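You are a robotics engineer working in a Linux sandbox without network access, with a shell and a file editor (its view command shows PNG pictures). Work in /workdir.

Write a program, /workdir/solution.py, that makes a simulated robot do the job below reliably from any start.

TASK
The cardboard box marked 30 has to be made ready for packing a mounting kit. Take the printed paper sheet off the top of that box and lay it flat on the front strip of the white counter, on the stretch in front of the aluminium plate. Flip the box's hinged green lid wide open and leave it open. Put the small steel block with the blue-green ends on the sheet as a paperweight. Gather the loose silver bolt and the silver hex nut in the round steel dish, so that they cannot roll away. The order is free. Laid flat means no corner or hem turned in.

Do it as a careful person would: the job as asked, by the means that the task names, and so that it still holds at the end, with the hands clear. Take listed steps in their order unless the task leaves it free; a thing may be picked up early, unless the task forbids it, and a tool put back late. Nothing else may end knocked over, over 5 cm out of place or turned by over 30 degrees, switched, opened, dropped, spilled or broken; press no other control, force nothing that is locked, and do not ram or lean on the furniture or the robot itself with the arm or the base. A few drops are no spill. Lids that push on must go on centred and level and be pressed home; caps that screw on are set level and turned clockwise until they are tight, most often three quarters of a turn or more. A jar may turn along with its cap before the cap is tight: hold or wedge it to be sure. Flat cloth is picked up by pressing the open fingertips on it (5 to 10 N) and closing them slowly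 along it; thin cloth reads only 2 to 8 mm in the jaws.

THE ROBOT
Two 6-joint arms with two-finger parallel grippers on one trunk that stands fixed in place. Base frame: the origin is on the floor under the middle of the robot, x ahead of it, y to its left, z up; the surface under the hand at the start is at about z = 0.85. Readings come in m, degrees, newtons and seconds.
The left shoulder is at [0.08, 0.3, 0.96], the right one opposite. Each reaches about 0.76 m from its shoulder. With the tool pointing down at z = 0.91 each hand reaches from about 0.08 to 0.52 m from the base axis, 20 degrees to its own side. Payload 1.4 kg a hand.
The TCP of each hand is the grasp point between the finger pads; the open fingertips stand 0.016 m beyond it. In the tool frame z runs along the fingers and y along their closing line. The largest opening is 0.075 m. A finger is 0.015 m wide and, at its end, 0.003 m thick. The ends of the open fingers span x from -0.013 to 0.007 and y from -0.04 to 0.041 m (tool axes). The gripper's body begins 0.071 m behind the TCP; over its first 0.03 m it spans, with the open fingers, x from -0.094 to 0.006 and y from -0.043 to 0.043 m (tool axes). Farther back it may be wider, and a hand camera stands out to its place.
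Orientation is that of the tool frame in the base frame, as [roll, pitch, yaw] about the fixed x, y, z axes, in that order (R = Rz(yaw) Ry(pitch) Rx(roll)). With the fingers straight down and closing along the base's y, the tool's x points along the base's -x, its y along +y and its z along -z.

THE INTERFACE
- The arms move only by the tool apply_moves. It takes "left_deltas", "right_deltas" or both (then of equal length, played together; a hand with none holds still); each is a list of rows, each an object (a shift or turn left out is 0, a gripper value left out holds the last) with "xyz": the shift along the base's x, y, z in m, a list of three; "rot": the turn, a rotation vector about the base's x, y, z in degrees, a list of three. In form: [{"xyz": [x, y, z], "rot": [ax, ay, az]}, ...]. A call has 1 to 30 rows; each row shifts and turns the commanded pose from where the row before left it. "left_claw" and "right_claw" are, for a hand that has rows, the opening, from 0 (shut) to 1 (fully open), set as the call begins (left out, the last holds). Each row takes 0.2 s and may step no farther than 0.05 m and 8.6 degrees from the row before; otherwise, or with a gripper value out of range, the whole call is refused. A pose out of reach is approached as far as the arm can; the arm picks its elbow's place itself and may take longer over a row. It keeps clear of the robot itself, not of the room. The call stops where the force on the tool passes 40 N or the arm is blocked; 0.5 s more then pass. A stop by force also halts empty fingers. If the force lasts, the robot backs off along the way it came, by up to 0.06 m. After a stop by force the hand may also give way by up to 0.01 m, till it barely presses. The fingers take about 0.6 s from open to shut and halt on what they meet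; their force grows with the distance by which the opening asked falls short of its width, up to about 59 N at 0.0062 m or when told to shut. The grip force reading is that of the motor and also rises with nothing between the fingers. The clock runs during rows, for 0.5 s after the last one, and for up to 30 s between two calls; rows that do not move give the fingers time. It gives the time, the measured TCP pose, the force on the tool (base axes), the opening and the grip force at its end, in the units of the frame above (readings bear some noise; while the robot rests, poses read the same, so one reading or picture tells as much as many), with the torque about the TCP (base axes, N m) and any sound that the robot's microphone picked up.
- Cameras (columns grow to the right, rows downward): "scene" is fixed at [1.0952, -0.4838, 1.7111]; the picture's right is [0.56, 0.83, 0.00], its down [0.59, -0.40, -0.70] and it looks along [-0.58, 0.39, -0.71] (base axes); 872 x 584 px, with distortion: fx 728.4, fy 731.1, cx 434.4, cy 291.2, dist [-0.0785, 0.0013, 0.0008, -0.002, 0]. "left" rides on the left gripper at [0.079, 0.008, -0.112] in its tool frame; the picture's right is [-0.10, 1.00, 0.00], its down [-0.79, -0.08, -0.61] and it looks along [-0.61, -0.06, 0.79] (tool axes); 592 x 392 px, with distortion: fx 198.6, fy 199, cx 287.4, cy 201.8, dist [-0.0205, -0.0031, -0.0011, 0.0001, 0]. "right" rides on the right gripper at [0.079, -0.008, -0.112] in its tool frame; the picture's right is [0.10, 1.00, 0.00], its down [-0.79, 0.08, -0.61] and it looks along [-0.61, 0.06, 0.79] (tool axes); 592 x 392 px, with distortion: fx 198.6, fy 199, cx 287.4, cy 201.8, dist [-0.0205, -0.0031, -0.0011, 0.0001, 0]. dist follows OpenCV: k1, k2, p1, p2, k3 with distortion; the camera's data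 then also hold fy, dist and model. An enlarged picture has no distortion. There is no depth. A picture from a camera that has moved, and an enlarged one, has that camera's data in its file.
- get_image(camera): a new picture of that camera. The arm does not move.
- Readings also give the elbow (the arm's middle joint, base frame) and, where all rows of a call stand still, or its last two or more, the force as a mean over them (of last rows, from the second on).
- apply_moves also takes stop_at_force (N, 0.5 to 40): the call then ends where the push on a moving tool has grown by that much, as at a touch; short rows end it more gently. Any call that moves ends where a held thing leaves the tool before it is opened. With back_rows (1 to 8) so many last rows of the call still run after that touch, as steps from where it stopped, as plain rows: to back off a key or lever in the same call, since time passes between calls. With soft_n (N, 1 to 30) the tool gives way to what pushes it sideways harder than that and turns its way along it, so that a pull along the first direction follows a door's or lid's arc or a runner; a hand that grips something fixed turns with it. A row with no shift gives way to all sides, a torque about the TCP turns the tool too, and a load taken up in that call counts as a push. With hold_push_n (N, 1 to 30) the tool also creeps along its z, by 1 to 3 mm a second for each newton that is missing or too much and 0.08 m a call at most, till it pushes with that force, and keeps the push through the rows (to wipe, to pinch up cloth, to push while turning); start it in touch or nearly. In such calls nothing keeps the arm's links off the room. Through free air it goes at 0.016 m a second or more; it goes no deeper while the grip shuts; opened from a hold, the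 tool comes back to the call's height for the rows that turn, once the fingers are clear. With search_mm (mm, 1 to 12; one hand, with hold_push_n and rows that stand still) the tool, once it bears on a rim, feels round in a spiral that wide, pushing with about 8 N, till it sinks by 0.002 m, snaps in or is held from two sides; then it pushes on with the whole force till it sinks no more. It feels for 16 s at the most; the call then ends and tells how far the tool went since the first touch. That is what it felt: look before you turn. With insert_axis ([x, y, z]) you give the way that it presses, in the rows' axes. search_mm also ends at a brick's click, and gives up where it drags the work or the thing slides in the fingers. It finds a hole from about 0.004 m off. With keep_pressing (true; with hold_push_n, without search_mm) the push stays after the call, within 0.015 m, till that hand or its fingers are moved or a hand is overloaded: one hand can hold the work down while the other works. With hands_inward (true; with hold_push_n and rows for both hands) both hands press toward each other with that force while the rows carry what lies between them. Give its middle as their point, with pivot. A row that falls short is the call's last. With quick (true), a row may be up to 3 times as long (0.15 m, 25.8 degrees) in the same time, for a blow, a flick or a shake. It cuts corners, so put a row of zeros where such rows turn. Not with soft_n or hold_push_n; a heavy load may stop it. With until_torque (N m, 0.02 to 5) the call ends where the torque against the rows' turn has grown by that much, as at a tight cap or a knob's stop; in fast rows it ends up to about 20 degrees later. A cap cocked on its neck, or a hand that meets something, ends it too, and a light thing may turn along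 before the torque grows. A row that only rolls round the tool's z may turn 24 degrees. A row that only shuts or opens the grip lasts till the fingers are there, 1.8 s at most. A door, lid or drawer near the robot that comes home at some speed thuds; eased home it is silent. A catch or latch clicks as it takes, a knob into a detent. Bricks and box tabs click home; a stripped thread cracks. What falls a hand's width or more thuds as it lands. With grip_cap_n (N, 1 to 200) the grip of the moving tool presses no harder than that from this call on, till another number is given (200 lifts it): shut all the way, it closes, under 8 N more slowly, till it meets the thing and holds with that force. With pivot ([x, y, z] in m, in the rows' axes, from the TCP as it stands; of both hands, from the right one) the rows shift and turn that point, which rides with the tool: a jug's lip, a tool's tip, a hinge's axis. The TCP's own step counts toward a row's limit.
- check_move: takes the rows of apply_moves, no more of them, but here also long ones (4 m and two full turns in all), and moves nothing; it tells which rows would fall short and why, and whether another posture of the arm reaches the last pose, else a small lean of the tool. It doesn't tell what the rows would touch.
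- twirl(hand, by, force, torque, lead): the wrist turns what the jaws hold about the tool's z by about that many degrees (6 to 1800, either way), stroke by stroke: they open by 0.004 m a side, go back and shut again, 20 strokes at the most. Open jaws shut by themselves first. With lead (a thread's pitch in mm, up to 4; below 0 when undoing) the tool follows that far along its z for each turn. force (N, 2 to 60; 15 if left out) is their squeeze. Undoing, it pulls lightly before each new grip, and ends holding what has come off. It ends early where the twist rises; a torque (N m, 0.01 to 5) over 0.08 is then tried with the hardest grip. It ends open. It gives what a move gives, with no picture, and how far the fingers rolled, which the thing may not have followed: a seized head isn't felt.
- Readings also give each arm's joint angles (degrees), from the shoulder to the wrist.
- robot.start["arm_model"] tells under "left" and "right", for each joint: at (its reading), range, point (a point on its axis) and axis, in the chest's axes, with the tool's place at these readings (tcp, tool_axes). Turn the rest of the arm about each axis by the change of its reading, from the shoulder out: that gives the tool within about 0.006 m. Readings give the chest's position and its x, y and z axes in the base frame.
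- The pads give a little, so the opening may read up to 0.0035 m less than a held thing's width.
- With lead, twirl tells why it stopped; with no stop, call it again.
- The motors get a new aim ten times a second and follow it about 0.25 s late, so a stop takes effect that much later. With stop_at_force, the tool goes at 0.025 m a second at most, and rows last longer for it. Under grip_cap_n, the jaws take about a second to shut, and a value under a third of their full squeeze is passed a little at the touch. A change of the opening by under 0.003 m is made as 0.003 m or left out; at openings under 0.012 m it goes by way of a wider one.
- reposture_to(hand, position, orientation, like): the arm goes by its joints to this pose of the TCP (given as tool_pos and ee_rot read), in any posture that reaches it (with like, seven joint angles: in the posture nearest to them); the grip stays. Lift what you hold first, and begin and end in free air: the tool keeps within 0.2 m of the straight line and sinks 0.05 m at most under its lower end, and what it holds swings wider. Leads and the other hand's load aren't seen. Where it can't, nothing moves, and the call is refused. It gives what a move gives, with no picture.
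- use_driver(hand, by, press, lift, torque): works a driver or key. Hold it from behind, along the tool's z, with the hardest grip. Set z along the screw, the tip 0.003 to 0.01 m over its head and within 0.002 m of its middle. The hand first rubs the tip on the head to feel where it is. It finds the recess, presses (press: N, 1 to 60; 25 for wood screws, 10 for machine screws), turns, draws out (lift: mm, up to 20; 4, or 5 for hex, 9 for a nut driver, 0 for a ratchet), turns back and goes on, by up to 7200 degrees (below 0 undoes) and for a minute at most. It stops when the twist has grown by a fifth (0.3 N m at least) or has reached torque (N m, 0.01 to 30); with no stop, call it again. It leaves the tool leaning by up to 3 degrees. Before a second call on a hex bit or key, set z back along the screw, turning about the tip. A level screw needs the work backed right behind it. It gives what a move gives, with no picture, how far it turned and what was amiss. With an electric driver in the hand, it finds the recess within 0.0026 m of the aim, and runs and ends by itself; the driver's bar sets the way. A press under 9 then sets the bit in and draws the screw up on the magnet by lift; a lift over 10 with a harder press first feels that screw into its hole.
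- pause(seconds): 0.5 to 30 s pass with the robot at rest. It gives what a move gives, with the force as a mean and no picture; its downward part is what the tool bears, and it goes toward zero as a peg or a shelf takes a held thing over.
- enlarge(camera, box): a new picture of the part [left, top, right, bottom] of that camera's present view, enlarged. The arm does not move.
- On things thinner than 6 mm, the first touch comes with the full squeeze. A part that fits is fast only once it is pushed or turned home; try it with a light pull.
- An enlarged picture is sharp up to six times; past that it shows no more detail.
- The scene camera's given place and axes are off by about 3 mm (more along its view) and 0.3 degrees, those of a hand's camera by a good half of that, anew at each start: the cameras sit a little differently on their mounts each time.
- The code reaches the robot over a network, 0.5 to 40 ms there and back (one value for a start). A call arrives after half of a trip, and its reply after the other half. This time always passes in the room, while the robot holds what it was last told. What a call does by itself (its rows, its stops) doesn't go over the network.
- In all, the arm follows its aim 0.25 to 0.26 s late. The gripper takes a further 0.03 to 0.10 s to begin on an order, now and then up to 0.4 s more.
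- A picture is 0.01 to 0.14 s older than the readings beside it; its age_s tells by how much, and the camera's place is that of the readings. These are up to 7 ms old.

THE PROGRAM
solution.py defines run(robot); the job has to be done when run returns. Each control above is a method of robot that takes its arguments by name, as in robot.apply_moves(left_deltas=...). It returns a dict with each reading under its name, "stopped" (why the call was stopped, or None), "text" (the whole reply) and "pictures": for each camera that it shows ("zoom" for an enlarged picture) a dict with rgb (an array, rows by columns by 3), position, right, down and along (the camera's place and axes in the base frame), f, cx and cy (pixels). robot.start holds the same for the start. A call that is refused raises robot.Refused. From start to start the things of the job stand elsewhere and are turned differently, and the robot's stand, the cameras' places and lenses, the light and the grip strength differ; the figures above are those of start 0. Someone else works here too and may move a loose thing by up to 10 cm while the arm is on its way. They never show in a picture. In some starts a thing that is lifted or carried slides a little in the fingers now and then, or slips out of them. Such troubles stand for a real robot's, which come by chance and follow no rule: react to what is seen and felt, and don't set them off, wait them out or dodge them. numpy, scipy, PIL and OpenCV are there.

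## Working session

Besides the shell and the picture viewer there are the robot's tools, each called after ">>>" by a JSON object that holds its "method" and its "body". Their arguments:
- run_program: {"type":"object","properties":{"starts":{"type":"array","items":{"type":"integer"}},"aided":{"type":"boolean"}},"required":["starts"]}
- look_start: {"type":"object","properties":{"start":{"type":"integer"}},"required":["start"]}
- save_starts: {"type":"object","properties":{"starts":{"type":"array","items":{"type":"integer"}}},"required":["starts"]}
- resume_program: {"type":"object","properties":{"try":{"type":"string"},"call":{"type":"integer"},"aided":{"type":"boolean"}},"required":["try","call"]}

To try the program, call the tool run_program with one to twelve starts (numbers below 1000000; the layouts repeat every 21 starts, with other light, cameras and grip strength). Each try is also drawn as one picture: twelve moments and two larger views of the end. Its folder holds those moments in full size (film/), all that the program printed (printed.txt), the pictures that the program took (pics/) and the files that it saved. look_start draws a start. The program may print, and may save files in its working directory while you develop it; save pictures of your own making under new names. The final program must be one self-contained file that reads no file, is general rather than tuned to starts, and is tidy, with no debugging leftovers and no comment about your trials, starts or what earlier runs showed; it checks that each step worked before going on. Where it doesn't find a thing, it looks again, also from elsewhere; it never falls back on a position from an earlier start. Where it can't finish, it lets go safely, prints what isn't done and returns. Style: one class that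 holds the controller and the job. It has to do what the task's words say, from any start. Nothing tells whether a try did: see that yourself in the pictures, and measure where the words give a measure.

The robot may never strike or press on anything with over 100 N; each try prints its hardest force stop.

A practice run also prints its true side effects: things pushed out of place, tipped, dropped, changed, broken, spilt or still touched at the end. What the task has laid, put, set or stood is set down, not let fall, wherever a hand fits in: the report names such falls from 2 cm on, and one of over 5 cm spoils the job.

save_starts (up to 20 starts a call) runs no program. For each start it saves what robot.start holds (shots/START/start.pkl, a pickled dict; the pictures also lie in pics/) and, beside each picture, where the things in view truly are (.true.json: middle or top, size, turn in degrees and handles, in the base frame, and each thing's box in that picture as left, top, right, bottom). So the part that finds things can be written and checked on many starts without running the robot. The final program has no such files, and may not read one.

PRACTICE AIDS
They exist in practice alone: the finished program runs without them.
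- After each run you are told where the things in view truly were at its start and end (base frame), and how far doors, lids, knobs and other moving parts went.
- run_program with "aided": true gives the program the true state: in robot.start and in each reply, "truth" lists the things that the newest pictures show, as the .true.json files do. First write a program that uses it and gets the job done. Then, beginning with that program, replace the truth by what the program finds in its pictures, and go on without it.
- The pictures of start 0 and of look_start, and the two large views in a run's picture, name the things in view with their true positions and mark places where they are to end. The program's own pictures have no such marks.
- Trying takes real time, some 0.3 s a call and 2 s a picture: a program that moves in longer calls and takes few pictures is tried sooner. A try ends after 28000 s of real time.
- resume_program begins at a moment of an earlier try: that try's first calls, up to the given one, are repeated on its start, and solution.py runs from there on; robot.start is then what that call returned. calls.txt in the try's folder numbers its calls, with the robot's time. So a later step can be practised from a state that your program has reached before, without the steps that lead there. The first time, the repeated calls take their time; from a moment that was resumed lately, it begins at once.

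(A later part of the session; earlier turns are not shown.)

```bash
cd /workdir; sed -n 520,1030p job.py
```

```text
        centre = np.array([*centre[:2], {"dish": RIM, "sheet": COUNTER, "box": BOX_TOP}.get(kind, centre[2])])
        if kind in PARTS:
            screened = [other for other in OUTLINES if other in self.things and (centre[2] < DISH_FLOOR or other != "dish")]
            screens = [outside(self.things[other], OUTLINES[other]) for other in screened if camera == "scene"]
            view = self.look(camera, centre + 0.007 * UP, radius + 0.025, screens)
            return spot_part(view, kind, centre, radius, [0.86, 0.93, 1, 1.08, 1.16] if camera in HANDS else [1])
        view = self.look(camera, centre, radius + 0.08)
        if kind == "dish":
            return [spot_rim(view, centre, radius, np.arange(0.84, 1.17, 0.02) if camera in HANDS else [1])]
        if kind == "box":
            return ranked(spot_print(view, art, centre, radius) for art in (SHEET_PRINT, LID_PRINT))
        return ranked(spot_print(view, SHEET_PRINT, [*centre[:2], z + 0.001], radius) for z in (COUNTER, BOX_TOP))

    def sight(self, camera, kind, centre, radius, least=0.45):
        """Look closely for a thing; note where it is and tell whether it was seen."""
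        for score, pose in self.glimpse(camera, kind, centre, radius)[:1]:
            if score > least:
                self.things[kind] = pose
                return True
        return False

    def lookouts(self, kind):
        """Cameras, places and radii to search with; a hand is taken to its lookout before it is named."""
        middle = np.array([*(self.bench[:2, 3] if self.bench is not None else (0.65, 0)), COUNTER])
        middle -= {"box": 0, "sheet": 0.13}.get(kind, 0.17) * AHEAD
        for lanes in ((0.08, -0.2, 0.36), (-0.48, 0.64)) if kind in PARTS else ([0], [-0.28], [0.28], [-0.56], [0.56]):
            yield "scene", [middle + y * LEFT for y in lanes], 0.19
        centres = [middle + y * LEFT for y in (-0.1, -0.3, -0.5, 0.1, 0.3, 0.5)]
        if kind in self.lost:
            centres.append(np.array([*self.things["dish"][:2, 3], DISH_FLOOR]))
        for centre in centres:
            hand = "left" if centre[1] > 0 else "right"
            if self.busy - {hand}:
                self.withdraw()
            self.travel(hand, frame(np.array([min(centre[0], 0.5), centre[1], 0.98]), attitude(self.bearing(hand, centre), 30)))
            yield hand, [centre], 0.05 if centre[2] > COUNTER else 0.13

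    def credible(self, kind, finds):
        """Finds, best first, with less trust in those on other parts, among the gear or where a hand found nothing."""
        def doubt(pose):
            if kind not in PARTS:
                return 0
            taken = any(apart(pose, self.things[other]) < 0.015 for other in PARTS if other != kind and other in self.things)
            depth = inside(self.bench, pose[:3, 3])[0]
            return 0.3 * taken + 0.15 * (not -0.34 < depth < -0.075) + 0.1 * sum(apart(pose, spot) < 0.02 for spot in self.blanks[kind])

        return ranked((score - doubt(pose), pose) for score, pose in finds)

    def find(self, kind):
        """Look for a thing where it was last seen, then all along the counter, then from above it."""
        if kind in self.things and self.sight("scene", kind, self.things[kind][:3, 3], 0.03):
            return self.things[kind]
        self.things.pop(kind, None)
        for camera, centres, radius in self.lookouts(kind):
            rough = self.credible(kind, [each for centre in centres for each in self.glimpse(camera, kind, centre, radius)])
            close = [each for score, pose in rough[:3] if score > max(0.2, rough[0][0] - 0.2)
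                     for each in self.glimpse(camera, kind, pose[:3, 3], 0.015)[:1]]
            for score, pose in self.credible(kind, close)[:1]:
                if score > 0.45:
                    self.things[kind] = pose
                    self.withdraw()
                    return pose
        raise RuntimeError(f"the {kind} is nowhere to be seen")

    def align(self, hand, kinds=("box",)):
        """Match a hand's view to the prints of the box and what lies on it: correct their place, and the hand's height and tilt."""
        pose, front = self.pose(hand), self.things["box"] @ BOX_FRONT
        view = self.look(hand, outside(self.things["box"], [-0.05, 0.015 * SIDE[hand], -0.02]), 0.11)
        prints = [(FRONT_PRINT, front) if kind == "box" else (SHEET_PRINT, self.things[kind]) for kind in kinds]

        def changes(parameters):
            x, y, yaw, z, roll, pitch = parameters
            return moved(front, [x, y, 0], turn(UP, yaw)) @ np.linalg.inv(front), z * UP, turn(AHEAD, roll) @ turn(LEFT, pitch)

        def faces(parameters):
            slide, *error = changes(parameters)
            warp = pose @ np.linalg.inv(moved(pose, *error)) @ slide
            return [(art, warp @ face) for art, face in prints]

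        for seed in range(4):
            score, parameters = fit(view, faces, [0.012, 0.012, 3, 0.008, 2, 2], 24, seed)
            if score > 0.45 - 0.03 * seed:
                break
        else:
            raise RuntimeError("the box is not where it was")
        slide, *error = changes(parameters)
        self.correct(hand, *error)
        self.things.update({kind: slide @ self.things[kind] for kind in kinds})

    # --- picking and placing

    def bearing(self, hand, places):
        """The direction in which places lie from a shoulder."""
        offset = places - np.add(self.robot.start["arm_model"][hand]["point"][0], self.now["chest position"])
        return np.degrees(np.arctan2(offset[..., 1], offset[..., 0]))

    def plan_drops(self, hand, kind, grasps, goals):
        """For each grasp, the cost and pose of the best way to set the part down; goals: x, y, z, cost."""
        index, goal, twist = lattice(range(len(grasps)), range(len(goals)), (0, -25, 25)).astype(int).T
        places = goals[goal, :3]
        swing = turn(UP, self.bearing(hand, places) - self.bearing(hand, grasps[index, :3, 3]) + twist)
        drops = standing(places, swing @ grasps[index, :3, :3], PARTS[kind].width)
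        costs = self.rate(hand, [drops, moved(drops, 0.06 * UP)], PARTS[kind].width + 0.012, [kind], BULK[kind][0])
        costs = (costs + goals[goal, 3] + 0.1 * np.abs(twist)).reshape(len(grasps), -1)
        return costs.min(1), drops.reshape(len(grasps), -1, 4, 4)[range(len(grasps)), costs.argmin(1)]

    def plan_grasp(self, kind, goals):
        """The cost, the hand and the pose with which a part is best picked up and taken to one of the goals."""
        thing, opening = self.things[kind], PARTS[kind].opening
        yaws = {"nut": range(0, 360, 15), "bolt": np.add.outer((0, 180), range(-24, 25, 12)).ravel(),
                "block": range(0, 360, 90)}[kind]
        yaw, pitch, lean = lattice(yaws, range(0, 45, 5), range(-30, 31, 10) if kind == "bolt" else [0]).T
        grasps = standing(thing[:3, 3], attitude(heading(thing) + yaw, pitch, 0, lean), opening)
        askew = np.abs((yaw + 90) % 180 - 90) * {"nut": 0, "bolt": 0.7, "block": 0.2}[kind]
        plans = []
        for hand in HANDS:
            costs = self.rate(hand, [grasps, moved(grasps, 0.07 * UP), moved(grasps, 0.015 * AHEAD)], opening, [kind])
            costs += pitch + 1.2 * np.abs(lean) + askew + 20 * (kind in self.lost) * self.random.random(len(costs))
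            costs += 0.05 * np.abs((heading(thing) + yaw - self.bearing(hand, thing[:3, 3]) + 180) % 360 - 180)
            options = [index for index in np.argsort(costs)[:40] if costs[index] < np.inf]
            if options:
                costs = costs[options] + self.plan_drops(hand, kind, grasps[options], goals)[0]
                plans.append((costs.min(), hand, grasps[options[costs.argmin()]]))
        return min(plans, default=(np.inf, None, None), key=lambda plan: plan[0])

    def straddle(self, hand, kind, grasp):
        """Bring the open fingers down round a part, steering by the hand's camera."""
        part, planned = PARTS[kind], self.things[kind]

        def aim_again():
            """The grasp as it has last been seen, and what the hand misses it by, along and across the fingers."""
            period = 90 if kind == "block" else 180
            twist = (kind != "nut") * ((heading(self.things[kind]) - heading(planned) + period / 2) % period - period / 2)
            if abs(twist) > 20 or apart(planned, self.things[kind]) > 0.05:
                raise RuntimeError(f"the {kind} has been moved")
            goal = standing(self.things[kind][:3, 3], turn(UP, twist) @ grasp[:3, :3], part.opening)
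            return goal, np.abs((goal - self.pose(hand))[:3, 3] @ turn(UP, heading(goal)))[:2]

        self.travel(hand, moved(grasp, 0.07 * UP), part.opening)
        goal, lead, clear = grasp, 0, (0.02 + BULK[kind][2]) * UP
        for _ in range(3):
            self.follow(hand, [moved(goal, clear)], 0.012)
            if not self.sight(hand, kind, self.things[kind][:3, 3], 0.04):
                self.blanks[kind].append(self.things.pop(kind))
                raise RuntimeError(f"the {kind} is not where it was")
            goal, miss = aim_again()
            if np.all(miss < [0.018, 0.012]):
                break
        for _ in range(5):
            self.follow(hand, [moved(goal, lead + clear), moved(goal, lead + 0.008 * UP)], 0.012)
            self.touch(hand, 0.045)
            self.correct(hand, (goal - self.pose(hand))[2, 3] * UP)
            self.sight(hand, kind, self.things[kind][:3, 3], 0.03, 0.6)
            goal, miss = aim_again()
            if np.all(miss < [0.004 if kind == "nut" else 0.009, 0.006]):
                return
            lead = (self.aim[hand] - self.pose(hand))[:3, 3] * [1, 1, 0]
            self.follow(hand, [moved(self.pose(hand), clear + 0.008 * UP)], 0.012)
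        raise RuntimeError(f"the fingers do not come down round the {kind}")

    def pick(self, kind, goals):
        """Pick a part up so that it can be taken to one of the goals; return the hand that holds it."""
        cost, hand, grasp = self.plan_grasp(kind, goals)
        if cost > AWKWARD:
            handy = self.free_places(kind, [0.4, np.clip(goals[0, 1], -0.08, 0.08)])
            if self.plan_grasp(kind, handy)[0] < cost - 30:
                self.relocate(kind, handy)
                self.find(kind)
                cost, hand, grasp = self.plan_grasp(kind, goals)
        if cost == np.inf:
            raise RuntimeError(f"no hand can take the {kind} to its place")
        part = PARTS[kind]
        self.straddle(hand, kind, grasp)
        sink = (part.opening - part.width) / 2 * abs(grasp[2, 1]) + 0.003 * (kind != "block")
        self.follow(hand, [moved(self.aim[hand], -sink * UP)] * 4, opening=part.width + 0.01)
        if kind == "block":
            self.track(hand, moved(self.pose(hand), np.outer([0.005, 0.005, 0.006], UP)))
        self.held[hand] = kind
        self.grip(hand, 0)
        self.nudge(hand, 0.04 * UP)
        self.check_hold(hand)
        return hand

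    def check_hold(self, hand):
        kind = self.held[hand]
        if self.now[hand + "_opening"] < (0.5 * PARTS[kind].width if kind in PARTS else 0.0004):
            raise RuntimeError(f"the {kind} is not between the fingers")

    def carry(self, hand, goals, height):
        """Take the held part to height above the best of the goals; return the pose in which it is to be set down."""
        costs, drops = self.plan_drops(hand, self.held[hand], self.aim[hand][None], goals)
        if costs[0] == np.inf:
            raise RuntimeError(f"the place for the {self.held[hand]} is out of reach")
        self.travel(hand, moved(drops[0], height * UP), margin=0.018)
        self.check_hold(hand)
        return drops[0]

    def set_down(self, hand, drop):
        """Lower the held part until it rests and, if that is at the right height, let it go; tell whether it was."""
        self.follow(hand, [moved(drop, 0.015 * UP)], 0.012)
        self.touch(hand, 0.05)
        self.check_hold(hand)
        if (self.pose(hand) - drop)[2, 3] > 0.018:
            self.nudge(hand, 0.03 * UP)
            return False
        kind, pose = self.held.pop(hand), self.pose(hand)
        ground = outside(drop, np.vstack(fingers(PARTS[kind].width)))[:, 2].min()
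        self.things[kind] = frame([*outside(pose, PINCH)[:2], ground], turn(UP, heading(pose)))
        self.grip(hand, self.now[hand + "_opening"] + 0.012)
        self.nudge(hand, 0.05 * UP)
        return True

    def relocate(self, kind, goals):
        """Move a part to the best of some goals on the counter."""
        hand = self.pick(kind, goals)
        if not self.set_down(hand, self.carry(hand, goals, 0.03)):
            raise RuntimeError(f"something is in the {kind}'s way")
        self.withdraw()

    def free_places(self, kind, *wishes):
        """Goals on the front strip that leave room for the hand, the cheaper the nearer they are to a wished place."""
        offsets = lattice(np.arange(-0.06, 0.061, 0.03), np.arange(-0.09, 0.091, 0.03))
        places = np.vstack([np.column_stack([wish + offsets, np.full(len(offsets), COUNTER)]) for wish in wishes])
        crowded = self.relief(places[:, None] + np.vstack([radius * CIRCLE for radius in (0.025, 0.05, 0.07)]), [kind])
        near_edge = inside(self.bench, places)[:, 0] < STRETCH[0, 0] + 0.06
        costs = np.tile(200 * np.linalg.norm(offsets, axis=1), len(wishes)) + 5000 * crowded.max(1) + 200 * near_edge
        return np.column_stack([places, costs])[np.argsort(costs)[:8]]

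    # --- bolt and nut

    def stowed(self, kind):
        """Whether a part has been felt or seen to rest on the dish's floor."""
        self.find("dish")
        if kind not in self.things or self.things[kind][2, 3] < DISH_FLOOR - 0.005:
            self.find(kind)
        return self.things[kind][2, 3] > DISH_FLOOR - 0.005

    def stow(self, kind):
        def goals():
            offsets = np.vstack([[0, 0, 0], (0.03 if kind == "nut" else 0.014) * CIRCLE[::4]])
            places = [*self.things["dish"][:2, 3], DISH_FLOOR] + offsets
            return np.column_stack([places, 200 * np.linalg.norm(offsets, axis=1)])

        hand = self.pick(kind, goals())
        for _ in range(5):
            drop = self.carry(hand, goals(), RIM - DISH_FLOOR + 0.016)
            before = self.things["dish"]
            if not self.sight(hand, "dish", before[:3, 3], 0.13):
                raise RuntimeError("the dish is not where it was")
            if apart(before, self.things["dish"]) < 0.008 and self.set_down(hand, drop):
                return
        raise RuntimeError(f"the {kind} does not go into the dish")

    # --- sheet

    def box_hand(self):
        return "left" if self.things["box"][1, 3] > 0 else "right"

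    def at_box(self, hand, place, pitch, anchor=TIP, yaw=10):
        """The pose, with one finger above the other, that puts a point of the tool at a place of the box's frame."""
        return self.things["box"] @ frame(np.array(place), attitude(-yaw * SIDE[hand], pitch, 90 * SIDE[hand]), anchor)

    def jut(self, sheets):
        """How far sheets at these poses stick out of the stretch in front of the plate, ahead or behind and to a side."""
        corners = inside(self.bench, spread(sheets, SHEET_CORNERS))[..., :2]
        return np.maximum(STRETCH[0] - corners, corners - STRETCH[1]).max(-2)

    def on_sheet(self, kind, margin=0.0):
        limits = [SHEET_DEPTH / 2 - margin, SHEET_WIDTH / 2 - margin, 0.02]
        return kind in self.things and np.all(np.abs(inside(self.things["sheet"], self.things[kind][:3, 3])) < limits)

    def sheet_laid(self):
        sheet = self.find("sheet")
        return sheet[2, 3] < COUNTER + 0.01 and np.all(self.jut(sheet) < [0.004, 0.045])

    def sheet_places(self, yaws, skip=()):
        """Poses for the sheet on the counter, and a cost for each: low where it is free and well in front of the plate."""
        x, y, yaw = lattice(np.arange(-0.3, -0.175, 0.01), np.arange(-0.15, 0.051, 0.01), yaws).T
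        sheets = self.bench @ frame(np.column_stack([x, y, 0 * x + COUNTER - BOX_TOP]), turn(UP, yaw))
        covered = spread(sheets, lattice(np.linspace(-0.06, 0.12, 16), np.linspace(-0.088, 0.088, 16), [0]))
        crowded = self.relief(covered, ["box", *skip]).max(1)
        return sheets, (20000 * crowded + np.maximum(0, self.jut(sheets) + [0.018, 0.012]) @ [4000, 1000]
                        + 150 * np.hypot(x + 0.22, y + 0.025))

    def plan_layout(self, hand):
        """The cost, the tool's pose and the sheet's pose for laying the sheet down, held as it now lies on the box."""
        skew = heading(self.things["sheet"]) - heading(self.things["box"])
        sheets, costs = self.sheet_places(skew + np.arange(-14, 15, 7))
        plans = []
        for index in np.argsort(costs)[:150]:
            spin = heading(sheets[index]) - heading(self.things["sheet"])
            for pitch, height, bend in ((63, 0.022, 0), (55, 0.026, 4), (47, 0.032, 8)):
                axes = turn(UP, spin) @ self.at_box(hand, [0, 0, 0], pitch)[:3, :3]
                tips = outside(sheets[index], [BITE - SHEET_DEPTH / 2, 0, height])
                plans.append((costs[index] + bend + 0.15 * abs(spin), frame(tips, axes, TIP), sheets[index]))
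        costs, poses, sheets = map(np.array, zip(*plans))
        costs += self.rate(hand, [poses, moved(poses, -0.04 * AHEAD)], 0.02)
        return costs.min(), poses[costs.argmin()], sheets[costs.argmin()]

    def overhang(self, hand):
        """Look at the sheet on the box and return how far its edge juts out in front."""
        view = self.look(hand, self.things["sheet"][:3, 3], 0.1)
        score, sheet = spot_print(view, SHEET_PRINT, self.things["sheet"][:3, 3], 0.04)
        if score < 0.45:
            raise RuntimeError("the sheet is not where it was")
        self.things["sheet"] = sheet
        return -BOX_DEPTH / 2 - inside(self.things["box"], outside(sheet, [-SHEET_DEPTH / 2, 0, 0]))[0]

    def plan_drag(self, hands, spots, shift):
        """The hand and pose with which the fingertips are best pressed on one of some spots (x, y, z, cost) and shifted."""
        index, pitch, yaw = lattice(range(len(spots)), range(64, 10, -4), (0, -15, 15)).astype(int).T
        places, skip, plans = spots[index, :3], ["box"] if spots[0, 2] > RIM else [], []
        for hand in hands:
            starts = frame(places, attitude(self.bearing(hand, places) + yaw, pitch), TIP)
            costs = self.rate(hand, [moved(starts, way) for way in (0.04 * UP, 0 * UP, shift)], 0.06, skip)
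            costs += spots[index, 3] + 0.3 * pitch + 0.2 * np.abs(yaw)
            plans.append((costs.min(), hand, starts[costs.argmin()]))
        return min(plans, key=lambda plan: plan[0])[1:]

    def drag(self, hand, start, shift, twist):
        """Press both fingertips firmly on the sheet, then shift and turn it with them."""
        back = turn(UP, heading(start))[:, 0]
        self.travel(hand, moved(start, 0.045 * UP), 0.06)
        self.follow(hand, [moved(start, 0.02 * UP)])
        self.touch(hand, 0.04, 0.4 * back)
        self.nudge(hand, (PRESS - (self.pose(hand) - self.aim[hand])[2, 3]) * (0.6 * back - UP), 0.004)
        end = self.pose(hand)[:3, 3] + shift
        for spin in turn(UP, np.clip(twist, -20, 20) * np.array([0.6, 0.4, 0, 0, 0, 0, 0])):
            rest = (end - self.pose(hand)[:3, 3]) * [1, 1, 0]
            if np.linalg.norm(rest) < 0.004:
                break
            self.follow(hand, [moved(self.aim[hand], 0.7 * rest, spin)], 0.004)
        self.follow(hand, [moved(self.aim[hand], (self.pose(hand) - self.aim[hand])[:3, 3] + 0.005 * UP)], 0.008)
        self.nudge(hand, 0.045 * UP)

    def slide_sheet(self, hand):
        """Drag the sheet forward on the box until its edge can be gripped."""
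        for strokes in range(5):
            self.travel(hand, self.at_box(hand, [-0.1, 0, 0.05], 42), FULL)
            if strokes == 0:
                self.align(hand, ["box", "sheet"])
            missing = OVERHANG - self.overhang(hand)
            if missing < 0.008:
                return
            box = self.things["box"]
            sheet = np.linalg.inv(box) @ self.things["sheet"]
            x, y = lattice((0, -0.006), (0, 0.02 * SIDE[hand])).T
            spots = outside(box, np.column_stack([x, y + sheet[1, 3], 0 * x]))
            shift = -missing * box[:3, 0]
            start = self.plan_drag([hand], np.column_stack([spots, 150 * np.hypot(x, y)]), shift)[1]
            self.drag(hand, start, shift, -heading(sheet))
        raise RuntimeError("the sheet does not slide")

    def shift_sheet(self):
        """Drag a sheet that lies on the counter to its place."""
        sheet = self.things["sheet"]
        skew = (heading(sheet) - heading(self.bench) + 90) % 180 - 90
        twist = np.clip(-skew, -20, 20)
        places, costs = self.sheet_places([skew + twist], ["block"] if self.on_sheet("block") else [])
        shift = (places[np.argmin(costs + [200 * apart(place, sheet) for place in places])] - sheet)[:3, 3] * [1, 1, 0]
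        x, y = lattice((0, -0.035, 0.035), (0, -0.04, 0.04)).T
        spots = np.column_stack([outside(sheet, np.column_stack([x, y, 0 * x])), 300 * np.hypot(x, y)])
        self.drag(*self.plan_drag(HANDS, spots, shift), shift, twist)

    def grip_sheet(self, hand):
        """Take the jutting edge of the sheet between the fingers and draw the sheet off the box."""
        def by_edge(depth, height, pitch=78):
            edge = inside(self.things["box"], outside(self.things["sheet"], [-SHEET_DEPTH / 2, 0, 0]))
            return self.at_box(hand, [edge[0] + depth, edge[1], height], pitch)

        self.follow(hand, [by_edge(-0.035, 0.04, 50), by_edge(-0.03, 0.005)])
        self.grip(hand, 0.04)
        before = self.things["box"]
        self.align(hand)
        self.things["sheet"] = self.things["box"] @ np.linalg.inv(before) @ self.things["sheet"]
        self.track(hand, [by_edge(depth, -0.004) for depth in (-0.018, -0.008, 0.006, BITE)], 0.008)
        self.held[hand] = "sheet"
        self.grip(hand, 0)
        self.check_hold(hand)
        return [by_edge(0.01, 0.012), by_edge(-0.05, 0.008), by_edge(-0.09, -0.012, 68)]

    def clear_stretch(self):
        """Move the block aside if it leaves the sheet no good place."""
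        with suppress(RuntimeError):
            self.find("block")
        self.withdraw()
        if self.sheet_places([0])[1].min() > self.sheet_places([0], ["block"])[1].min() + 30 and not self.on_sheet("block"):
            self.relocate("block", self.free_places("block", *outside(self.bench, [[-0.24, -0.25, 0], [-0.24, 0.2, 0]])[:, :2]))

    def lay_sheet(self):
        self.clear_stretch()
        if self.things["sheet"][2, 3] < COUNTER + 0.01:
            return self.shift_sheet()
        if apart(self.things["sheet"], self.things["box"]) > 0.055:
            self.find("box")
        hand, seen = self.box_hand(), self.things["box"]
        self.slide_sheet(hand)
        way_out = self.grip_sheet(hand)
        _, layout, self.things["sheet"] = self.plan_layout(hand)
        self.follow(hand, way_out, 0.01)
        self.track(hand, moved(layout, (self.things["box"] - seen)[:3, 3] + np.outer([0.016, 0.008, 0], UP + AHEAD)))
        self.check_hold(hand)
        del self.held[hand]
        loose = self.aim[hand] @ frame(0.011 * SIDE[hand] * LEFT)
        self.follow(hand, [loose] * 3, opening=0.022)
        steep = moved(loose, -0.01 * AHEAD, turn(loose[:3, 0] * SIDE[hand], 25))
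        self.follow(hand, [steep, moved(steep, -0.035 * AHEAD)], 0.01)

    # --- lid

    def by_hinge(self, hand, angle, radius, pitch, lane=0.0):
        """The pose that puts the fingertips at an angle and a radius about the lid's hinge."""
        place = outside(hinged(np.eye(4), angle), [-radius, lane, 0])
        return self.at_box(hand, place, pitch, yaw=12)

    def see_lid(self, hand):
        """Look down at the box from in front of it and note how far its lid stands open."""
        self.follow(hand, [self.by_hinge(hand, 17, 0.16, 58)])
        self.align(hand)
        self.lid = lid_angle(self.look(hand, outside(self.things["box"], [0.02, 0, 0.03]), 0.2), self.things["box"])

    def catch_lid(self, hand):
        """Slide the fingertips up the box's front till they take the lid's edge along, and leave it ajar."""
        self.follow(hand, [self.by_hinge(hand, 1, 0.15, 80)])
        self.align(hand)
        self.track(hand, [self.by_hinge(hand, self.lid - 5, radius, 80) for radius in (0.137, 0.127, 0.118, 0.112)], 0.005)
        push, self.catches = min(0.006 + 0.002 * self.catches, 0.01), self.catches + 1
        self.follow(hand, [moved(self.by_hinge(hand, angle, BOX_DEPTH, 80), (push + 0.0001 * angle) * self.things["box"][:3, 0])
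                           for angle in np.linspace(self.lid - 6, 44, 14)], 0.003)
        self.follow(hand, [self.by_hinge(hand, 44, 0.14, 80), self.by_hinge(hand, 27, 0.165, 70)], 0.01)

    def sweep_lid(self, hand):
        """Reach in under the lid's flap, push the lid over to its stop, and come back above the box."""
        entry = min(self.lid - 10, 30) / 2
        self.track(hand, [self.by_hinge(hand, *stage, 85, 0.035) for stage in (
            (0.7 * entry, 0.15), (0.7 * entry, 0.135), (0.85 * entry, 0.115), (1.1 * entry, 0.085))])
        self.follow(hand, [self.by_hinge(hand, *stage, 0.035) for stage in (
            (25, 0.08, 85), (45, 0.075, 85), (70, 0.07, 85), (90, 0.065, 85), (110, 0.06, 80))], 0.008)
        with suppress(RuntimeError):
            self.follow(hand, [self.by_hinge(hand, *stage, 0.035) for stage in (
                (125, 0.055, 75), (140, 0.045, 68), (157, 0.04, 62))], 0.008)
        self.follow(hand, [self.by_hinge(hand, 90, 0.06, 62, 0.035), self.by_hinge(hand, 35, 0.11, 60, 0.02)])

    def open_lid(self):
        if "sheet" not in self.things or self.things["sheet"][2, 3] > BOX_TOP - 0.01:
            raise RuntimeError("the sheet may still be on the lid")
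        if self.lid < 5:
            self.sight("scene", "box", self.things["box"][:3, 3], 0.11)
        hand = self.box_hand()
        self.travel(hand, self.by_hinge(hand, 20, 0.18, 55), 0)
        self.see_lid(hand)
        if self.lid < AJAR:
            self.catch_lid(hand)
            self.see_lid(hand)
        if self.lid < AJAR:
            raise RuntimeError("the fingertips did not catch the lid")
        if self.lid < WIDE_OPEN:
            self.sweep_lid(hand)
            self.see_lid(hand)

    # --- block

    def sheet_weighted(self):
        self.find("sheet")
        self.find("block")
        return self.on_sheet("block", 0.03)

    def weight_sheet(self):
        if self.things["sheet"][2, 3] > COUNTER + 0.01:
            raise RuntimeError("the sheet is not on the counter")
        self.relocate("block", np.array([[*self.things["sheet"][:2, 3], COUNTER + 0.005, 0]]))

    # --- the whole job

    def achieve(self, done, act, tries):
        """Act, so many times at the most, until a fresh look shows that a step is done; tell whether it is."""
        for attempt in range(tries + 1):
            try:
                self.withdraw()
                if self.bench is None:
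                    self.bench = self.things["sheet"] = self.find("box")
                if done():
                    return True
                if attempt < tries:
                    self.acts += 1
                    act()
            except (RuntimeError, self.robot.Refused) as trouble:
                print(f"Starting a step afresh: {trouble}.")
        return False

    def run(self):
        """Go through the steps, and through them again until nothing more needs doing."""
        steps = [("the bolt is not in the dish", partial(self.stowed, "bolt"), partial(self.stow, "bolt")),
                 ("the nut is not in the dish", partial(self.stowed, "nut"), partial(self.stow, "nut")),
                 ("the sheet does not lie in front of the plate", self.sheet_laid, self.lay_sheet),
                 ("the lid is not wide open", lambda: self.lid >= WIDE_OPEN, self.open_lid),
                 ("the block is not on the sheet", self.sheet_weighted, self.weight_sheet)]
        for tries in TRIES:
            self.acts = 0
            undone = [complaint for complaint, done, act in steps if not self.achieve(done, act, tries)]
            if not self.acts:
                break
        with suppress(RuntimeError, self.robot.Refused):
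            self.withdraw()
        print(f"Not done: {'; '.join(undone)}." if undone else "The job is done.")


def run(robot):
    Job(robot).run()
```

```bash
cd /workdir; cat devjob.py; echo ------; cat exp.py; echo -----; cat sm.py; echo ----; cat lg.sh
```

```text
import sys,pickle,time,os,traceback,json; sys.path.insert(0,'/workdir')
import job
from job import *
NAMES={'nut':'nut','bolt':'bolt','block':'small sample block','dish':'steel parts dish','sheet':'printed paper sheet','box':'white cardboard box','lid':'white cardboard box lid'}
def mm(v): return '['+' '.join(f'{x*1000:.0f}' for x in np.ravel(v))+']'
LIMIT=7
class Abort(Exception): pass
class Proxy:
    def __init__(s,r):
        s.r=r; s.Refused=r.Refused; s.T={}; s.n=0; s.pics=[]; s.start=r.start; s.resumed=r.start['clock']>0.3; s.fresh=None
        if s.resumed:
            n=os.getcwd().split('start')[-1]; s.start=pickle.load(open(f'/workdir/tmp/start{n}.pkl','rb'))
            s.fresh=r.pause(seconds=0.5)
        else:
            n=os.getcwd().split('start')[-1]; pickle.dump({k:v for k,v in r.start.items() if k!='truth'},open(f'/workdir/tmp/start{n}.pkl','wb'))
        s.note(r.start)
    def note(s,rep):
        for t in rep.get('truth',[]): s.T[t['name']]=t
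    def __getattr__(s,name):
        def f(**k):
            rep=getattr(s.r,name)(**k); s.n+=1; s.note(rep); s.last=rep; return rep
        return f
class Dev(Job):
    only=None
    def __init__(s,robot):
        s.f=open('log.txt','w'); s.views=[]; s.t0=time.time()
        super().__init__(Proxy(robot))
        if s.robot.fresh:
            s.now.update(s.robot.fresh); s.aim={h:s.pose(h) for h in HANDS}
    def log(s,*a,show=False):
        print(f'#{s.robot.n}',*a,file=s.f,flush=True)
        if show: print(f'#{s.robot.n}',*a)
    def true(s,kind): return s.robot.T.get(NAMES[kind])
    def follow(s,hand,poses,step=0.02,opening=None):
        who=[f.name for f in traceback.extract_stack()[-4:-1] if f.name not in('nudge','wrap','track')][-1]
        try: super().follow(hand,poses,step,opening)
        finally:
            p=s.pose(hand); s.log(' ',who,hand[0],'aim',mm(s.aim[hand][:3,3]),'at',' '.join(f'{x*1000:.1f}' for x in p[:3,3]),'rot',np.round(Rotation.from_matrix(p[:3,:3]@s.aim[hand][:3,:3].T).as_rotvec(degrees=True),1),'op %.1f'%(1000*s.now[hand+'_opening']),'F',np.round(s.now[hand+'_contact_force']).astype(int))
    def look(s,camera,point,radius,screens=()):
        v=super().look(camera,point,radius,screens); pic=s.robot.last['pictures']['zoom']
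        s.views.append(dict(n=s.robot.n,camera=camera,who=[f.name for f in traceback.extract_stack()[-5:-1]],jpg=cv2.imencode('.png',pic['rgb'])[1],projection=v.projection,hidden=np.packbits(np.isnan(v.grey)),point=point,radius=radius,
            truth={k:s.true(k) for k in NAMES},things=dict(s.things),pose=s.pose(camera) if camera in HANDS else None))
        return v
    def glimpse(s,camera,kind,centre,radius):
        out=super().glimpse(camera,kind,centre,radius); t=s.true(kind); s.views[-1].update(kind=kind,centre=centre,search=radius)
        s.log('glimpse',camera,kind,radius,'; '.join(f'{sc:.2f} {mm(p[:3,3])} {heading(p):.0f}' for sc,p in out[:3]),'| true',t and (mm(t['centre']),t.get('yaw')))
        return out
    def align(s,hand,kinds=("box",)):
        old=job.fit; sc=[]
        def f(*a): r=old(*a); sc.insert(0,r[0]); return r
        job.fit=f
        try: super().align(hand,kinds)
        finally:
            job.fit=old; t=s.true('box'); l=s.true('lid')
            s.log('align',hand,'%.2f'%sc[0],'dz',mm(s.error[hand][2,3]),np.round(Rotation.from_matrix(s.error[hand][:3,:3]).as_rotvec(degrees=True),1),'box',mm(s.things['box'][:2,3]),'%.1f'%heading(s.things['box']),'| true',t and (mm(t['centre'][:2]),t['yaw']+90),l and l['now'])
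    def overhang(s,hand):
        o=super().overhang(hand); t=s.true('sheet'); s.log('overhang',mm(o),'yaw %.1f'%heading(s.things['sheet']),t and (mm(t['centre']),t.get('lies_open')),s.true('box') and mm(s.true('box')['centre'])); return o
    def plan_grasp(s,kind,goals):
        c,h,g=super().plan_grasp(kind,goals)
        if c<np.inf: s.log('grasp',kind,h,mm(g[:3,3]),'tilt %.0f lean %.0f yaw %.0f cost %.0f'%(np.degrees(np.arccos(-g[2,2])),np.degrees(np.arcsin(g[2,1])),heading(g),c))
        return c,h,g
    def achieve(s,done,act,tries):
        name=getattr(act,'__name__',None) or act.args[0]
        if s.only and name not in s.only: return True
        ok=super().achieve(done,act,tries); s.log('STEP',name,ok,'t=%.0f real=%.0f'%(s.now['clock'],time.time()-s.t0),show=not ok); return ok
    def withdraw(s):
        e=sys.exc_info()[1]; super().withdraw()
    def set_down(s,hand,drop):
        kind=s.held[hand]; ok=super().set_down(hand,drop)
        if ok and kind!='block': s.glimpse(hand,kind,s.things[kind][:3,3],0.04)
        return ok
    def finish(s):
        pickle.dump(s.views,open('views.pkl','wb'))
def main(robot,cls=Dev,only=None):
    d=cls(robot); d.only=only
    cnt=[0]
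    def pr(*a):
        d.log(*a,show=True); cnt[0]+=a[0].startswith('Starting')
        if cnt[0]>=LIMIT or time.time()-d.t0>1500: raise Abort()
    job.print=pr
    real=job.lid_angle
    def lid(view,box):
        t=d.true('lid'); 
        try: a=real(view,box)
        except NotImplementedError: a=t['now']
        d.log('lid',a,'true',t and (t['now'],mm(t['pivot']))); return a
    job.lid_angle=lid
    try: d.run()
    except Abort: print('dev abort')
    finally: d.finish()
------
from devjob import *
import devjob
class Exp(Dev):
    plan=[]
    def tr(s):
        s.robot.enlarge(camera='scene',box=[int(v) for v in (*(s.px-[72,48]),*(s.px+[72,48]))]); t=s.true('sheet'); c=np.array(t['corners']) if 'corners' in t else None
        s.yaw=np.degrees(np.arctan2(*(c[3]-c[0]+c[2]-c[1])[1::-1])) if c is not None else 0
        return np.array(t['centre'][:2])
    def stroke(s,hand,roll,pitch,opening,depth,length,press):
        front=-BOX_DEPTH/2
        pad=TIP+(opening/2*SIDE[hand]*LEFT if roll else 0.005*AHEAD)
        def above(d,h): return s.things['box']@frame(np.array([front+d,0,h]),attitude(-10*SIDE[hand],pitch,roll*SIDE[hand]),pad)
        s.travel(hand,above(depth,0.085),opening)
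        P=[s.tr()]; y0=s.yaw; X=[]
        s.follow(hand,[above(depth,0.018)],0.015)
        back=-s.things['box'][:3,0]
        s.touch(hand,0.04,0.3*back)
        gap=(s.pose(hand)-s.aim[hand])[2,3]
        if press>gap: s.nudge(hand,(press-gap)*(0.5*back-UP),0.004)
        x0=outside(s.pose(hand),pad)[0]; P.append(s.tr())
        for _ in range(14):
            if (x0-outside(s.pose(hand),pad)[0])*np.sign(length)>abs(length)-0.002: break
            s.nudge(hand,0.006*back*np.sign(length),0.003)
        x1=outside(s.pose(hand),pad)[0]; d=(s.pose(hand)-s.aim[hand])[2,3]; tilt=np.degrees(np.arccos(-s.pose(hand)[2,2])); P.append(s.tr())
        s.follow(hand, [moved(s.aim[hand], (s.pose(hand) - s.aim[hand])[:3, 3] + 0.005 * UP)], 0.008)
        s.nudge(hand,0.08*UP); P.append(s.tr())
        s.log('STROKE',roll,pitch,opening,'len',mm(x0-x1),'press',mm(d),'tilt %.0f'%tilt,'gain press/stroke/lift',mm(-np.diff(P,axis=0)[:,0]),'at',mm(P[-1]),'dyaw %.1f'%(s.yaw-y0),show=True)
        return P[-1][0]
    def run(s):
        s.withdraw(); s.bench=s.things['sheet']=s.find('box'); s.find('sheet')
        s.px=project(lens(s.robot.start['pictures']['scene']),s.bench[:3,3])
        hand=s.box_hand()
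        s.travel(hand, s.at_box(hand, [-0.1, 0, 0.05], 42), FULL); s.align(hand,['box','sheet'])
        x=x0=s.tr()[0]; print(list(s.true('sheet')))
        for roll,pitch,opening,depth,press in s.plan:
            x=s.stroke(hand,roll,pitch,opening,depth,0.016,press)
            if x0-x>0.015: x=s.stroke(hand,90,50,0.075,0.018,-0.016,0.02)
-----
import sys,glob,re,os
for d in sorted(glob.glob(f'/workdir/runs/{sys.argv[1]}*')):
    if not os.path.exists(d+'/log.txt'): continue
    L=open(d+'/log.txt').read().splitlines(); o=[os.path.basename(d)]
    for l in L:
        w=l.split()
        if len(w)<2: continue
        if w[1]=='grasp': o.append(f'{w[0]} {w[2]}:{w[3][0]} t{w[8]}')
        elif w[1]=='glimpse' and w[2]!='scene': o.append(w[5][1:] if w[5]!='|' else '-')
        elif w[1]=='overhang': o.append('oh'+w[2][1:-1]+'/'+w[4].split('.')[0])
        elif w[1]=='align': o.append('al'+w[3][1:])
        elif w[1]=='lid': o.append(f'lid{w[2]}({w[4][1:-1]})')
        elif w[1]=='Starting': o.append('!!'+w[0]+' '+' '.join(w[5:]))
        elif w[1]=='STEP': o.append(('' if w[3]=='True' else 'FAILED ')+'|')
    print(' '.join(o),L[-1].split()[-1] if 'STEP' in L[-1] else '')
----
#!/bin/bash
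# lg.sh run from to [pattern to drop]
awk -v a=$2 -v b=$3 '{n=substr($1,2)+0; if(n>=a&&n<=b)print}' runs/$1*/log.txt | grep -Ev "${4:-^$}" | sed 's/  */ /g'
```

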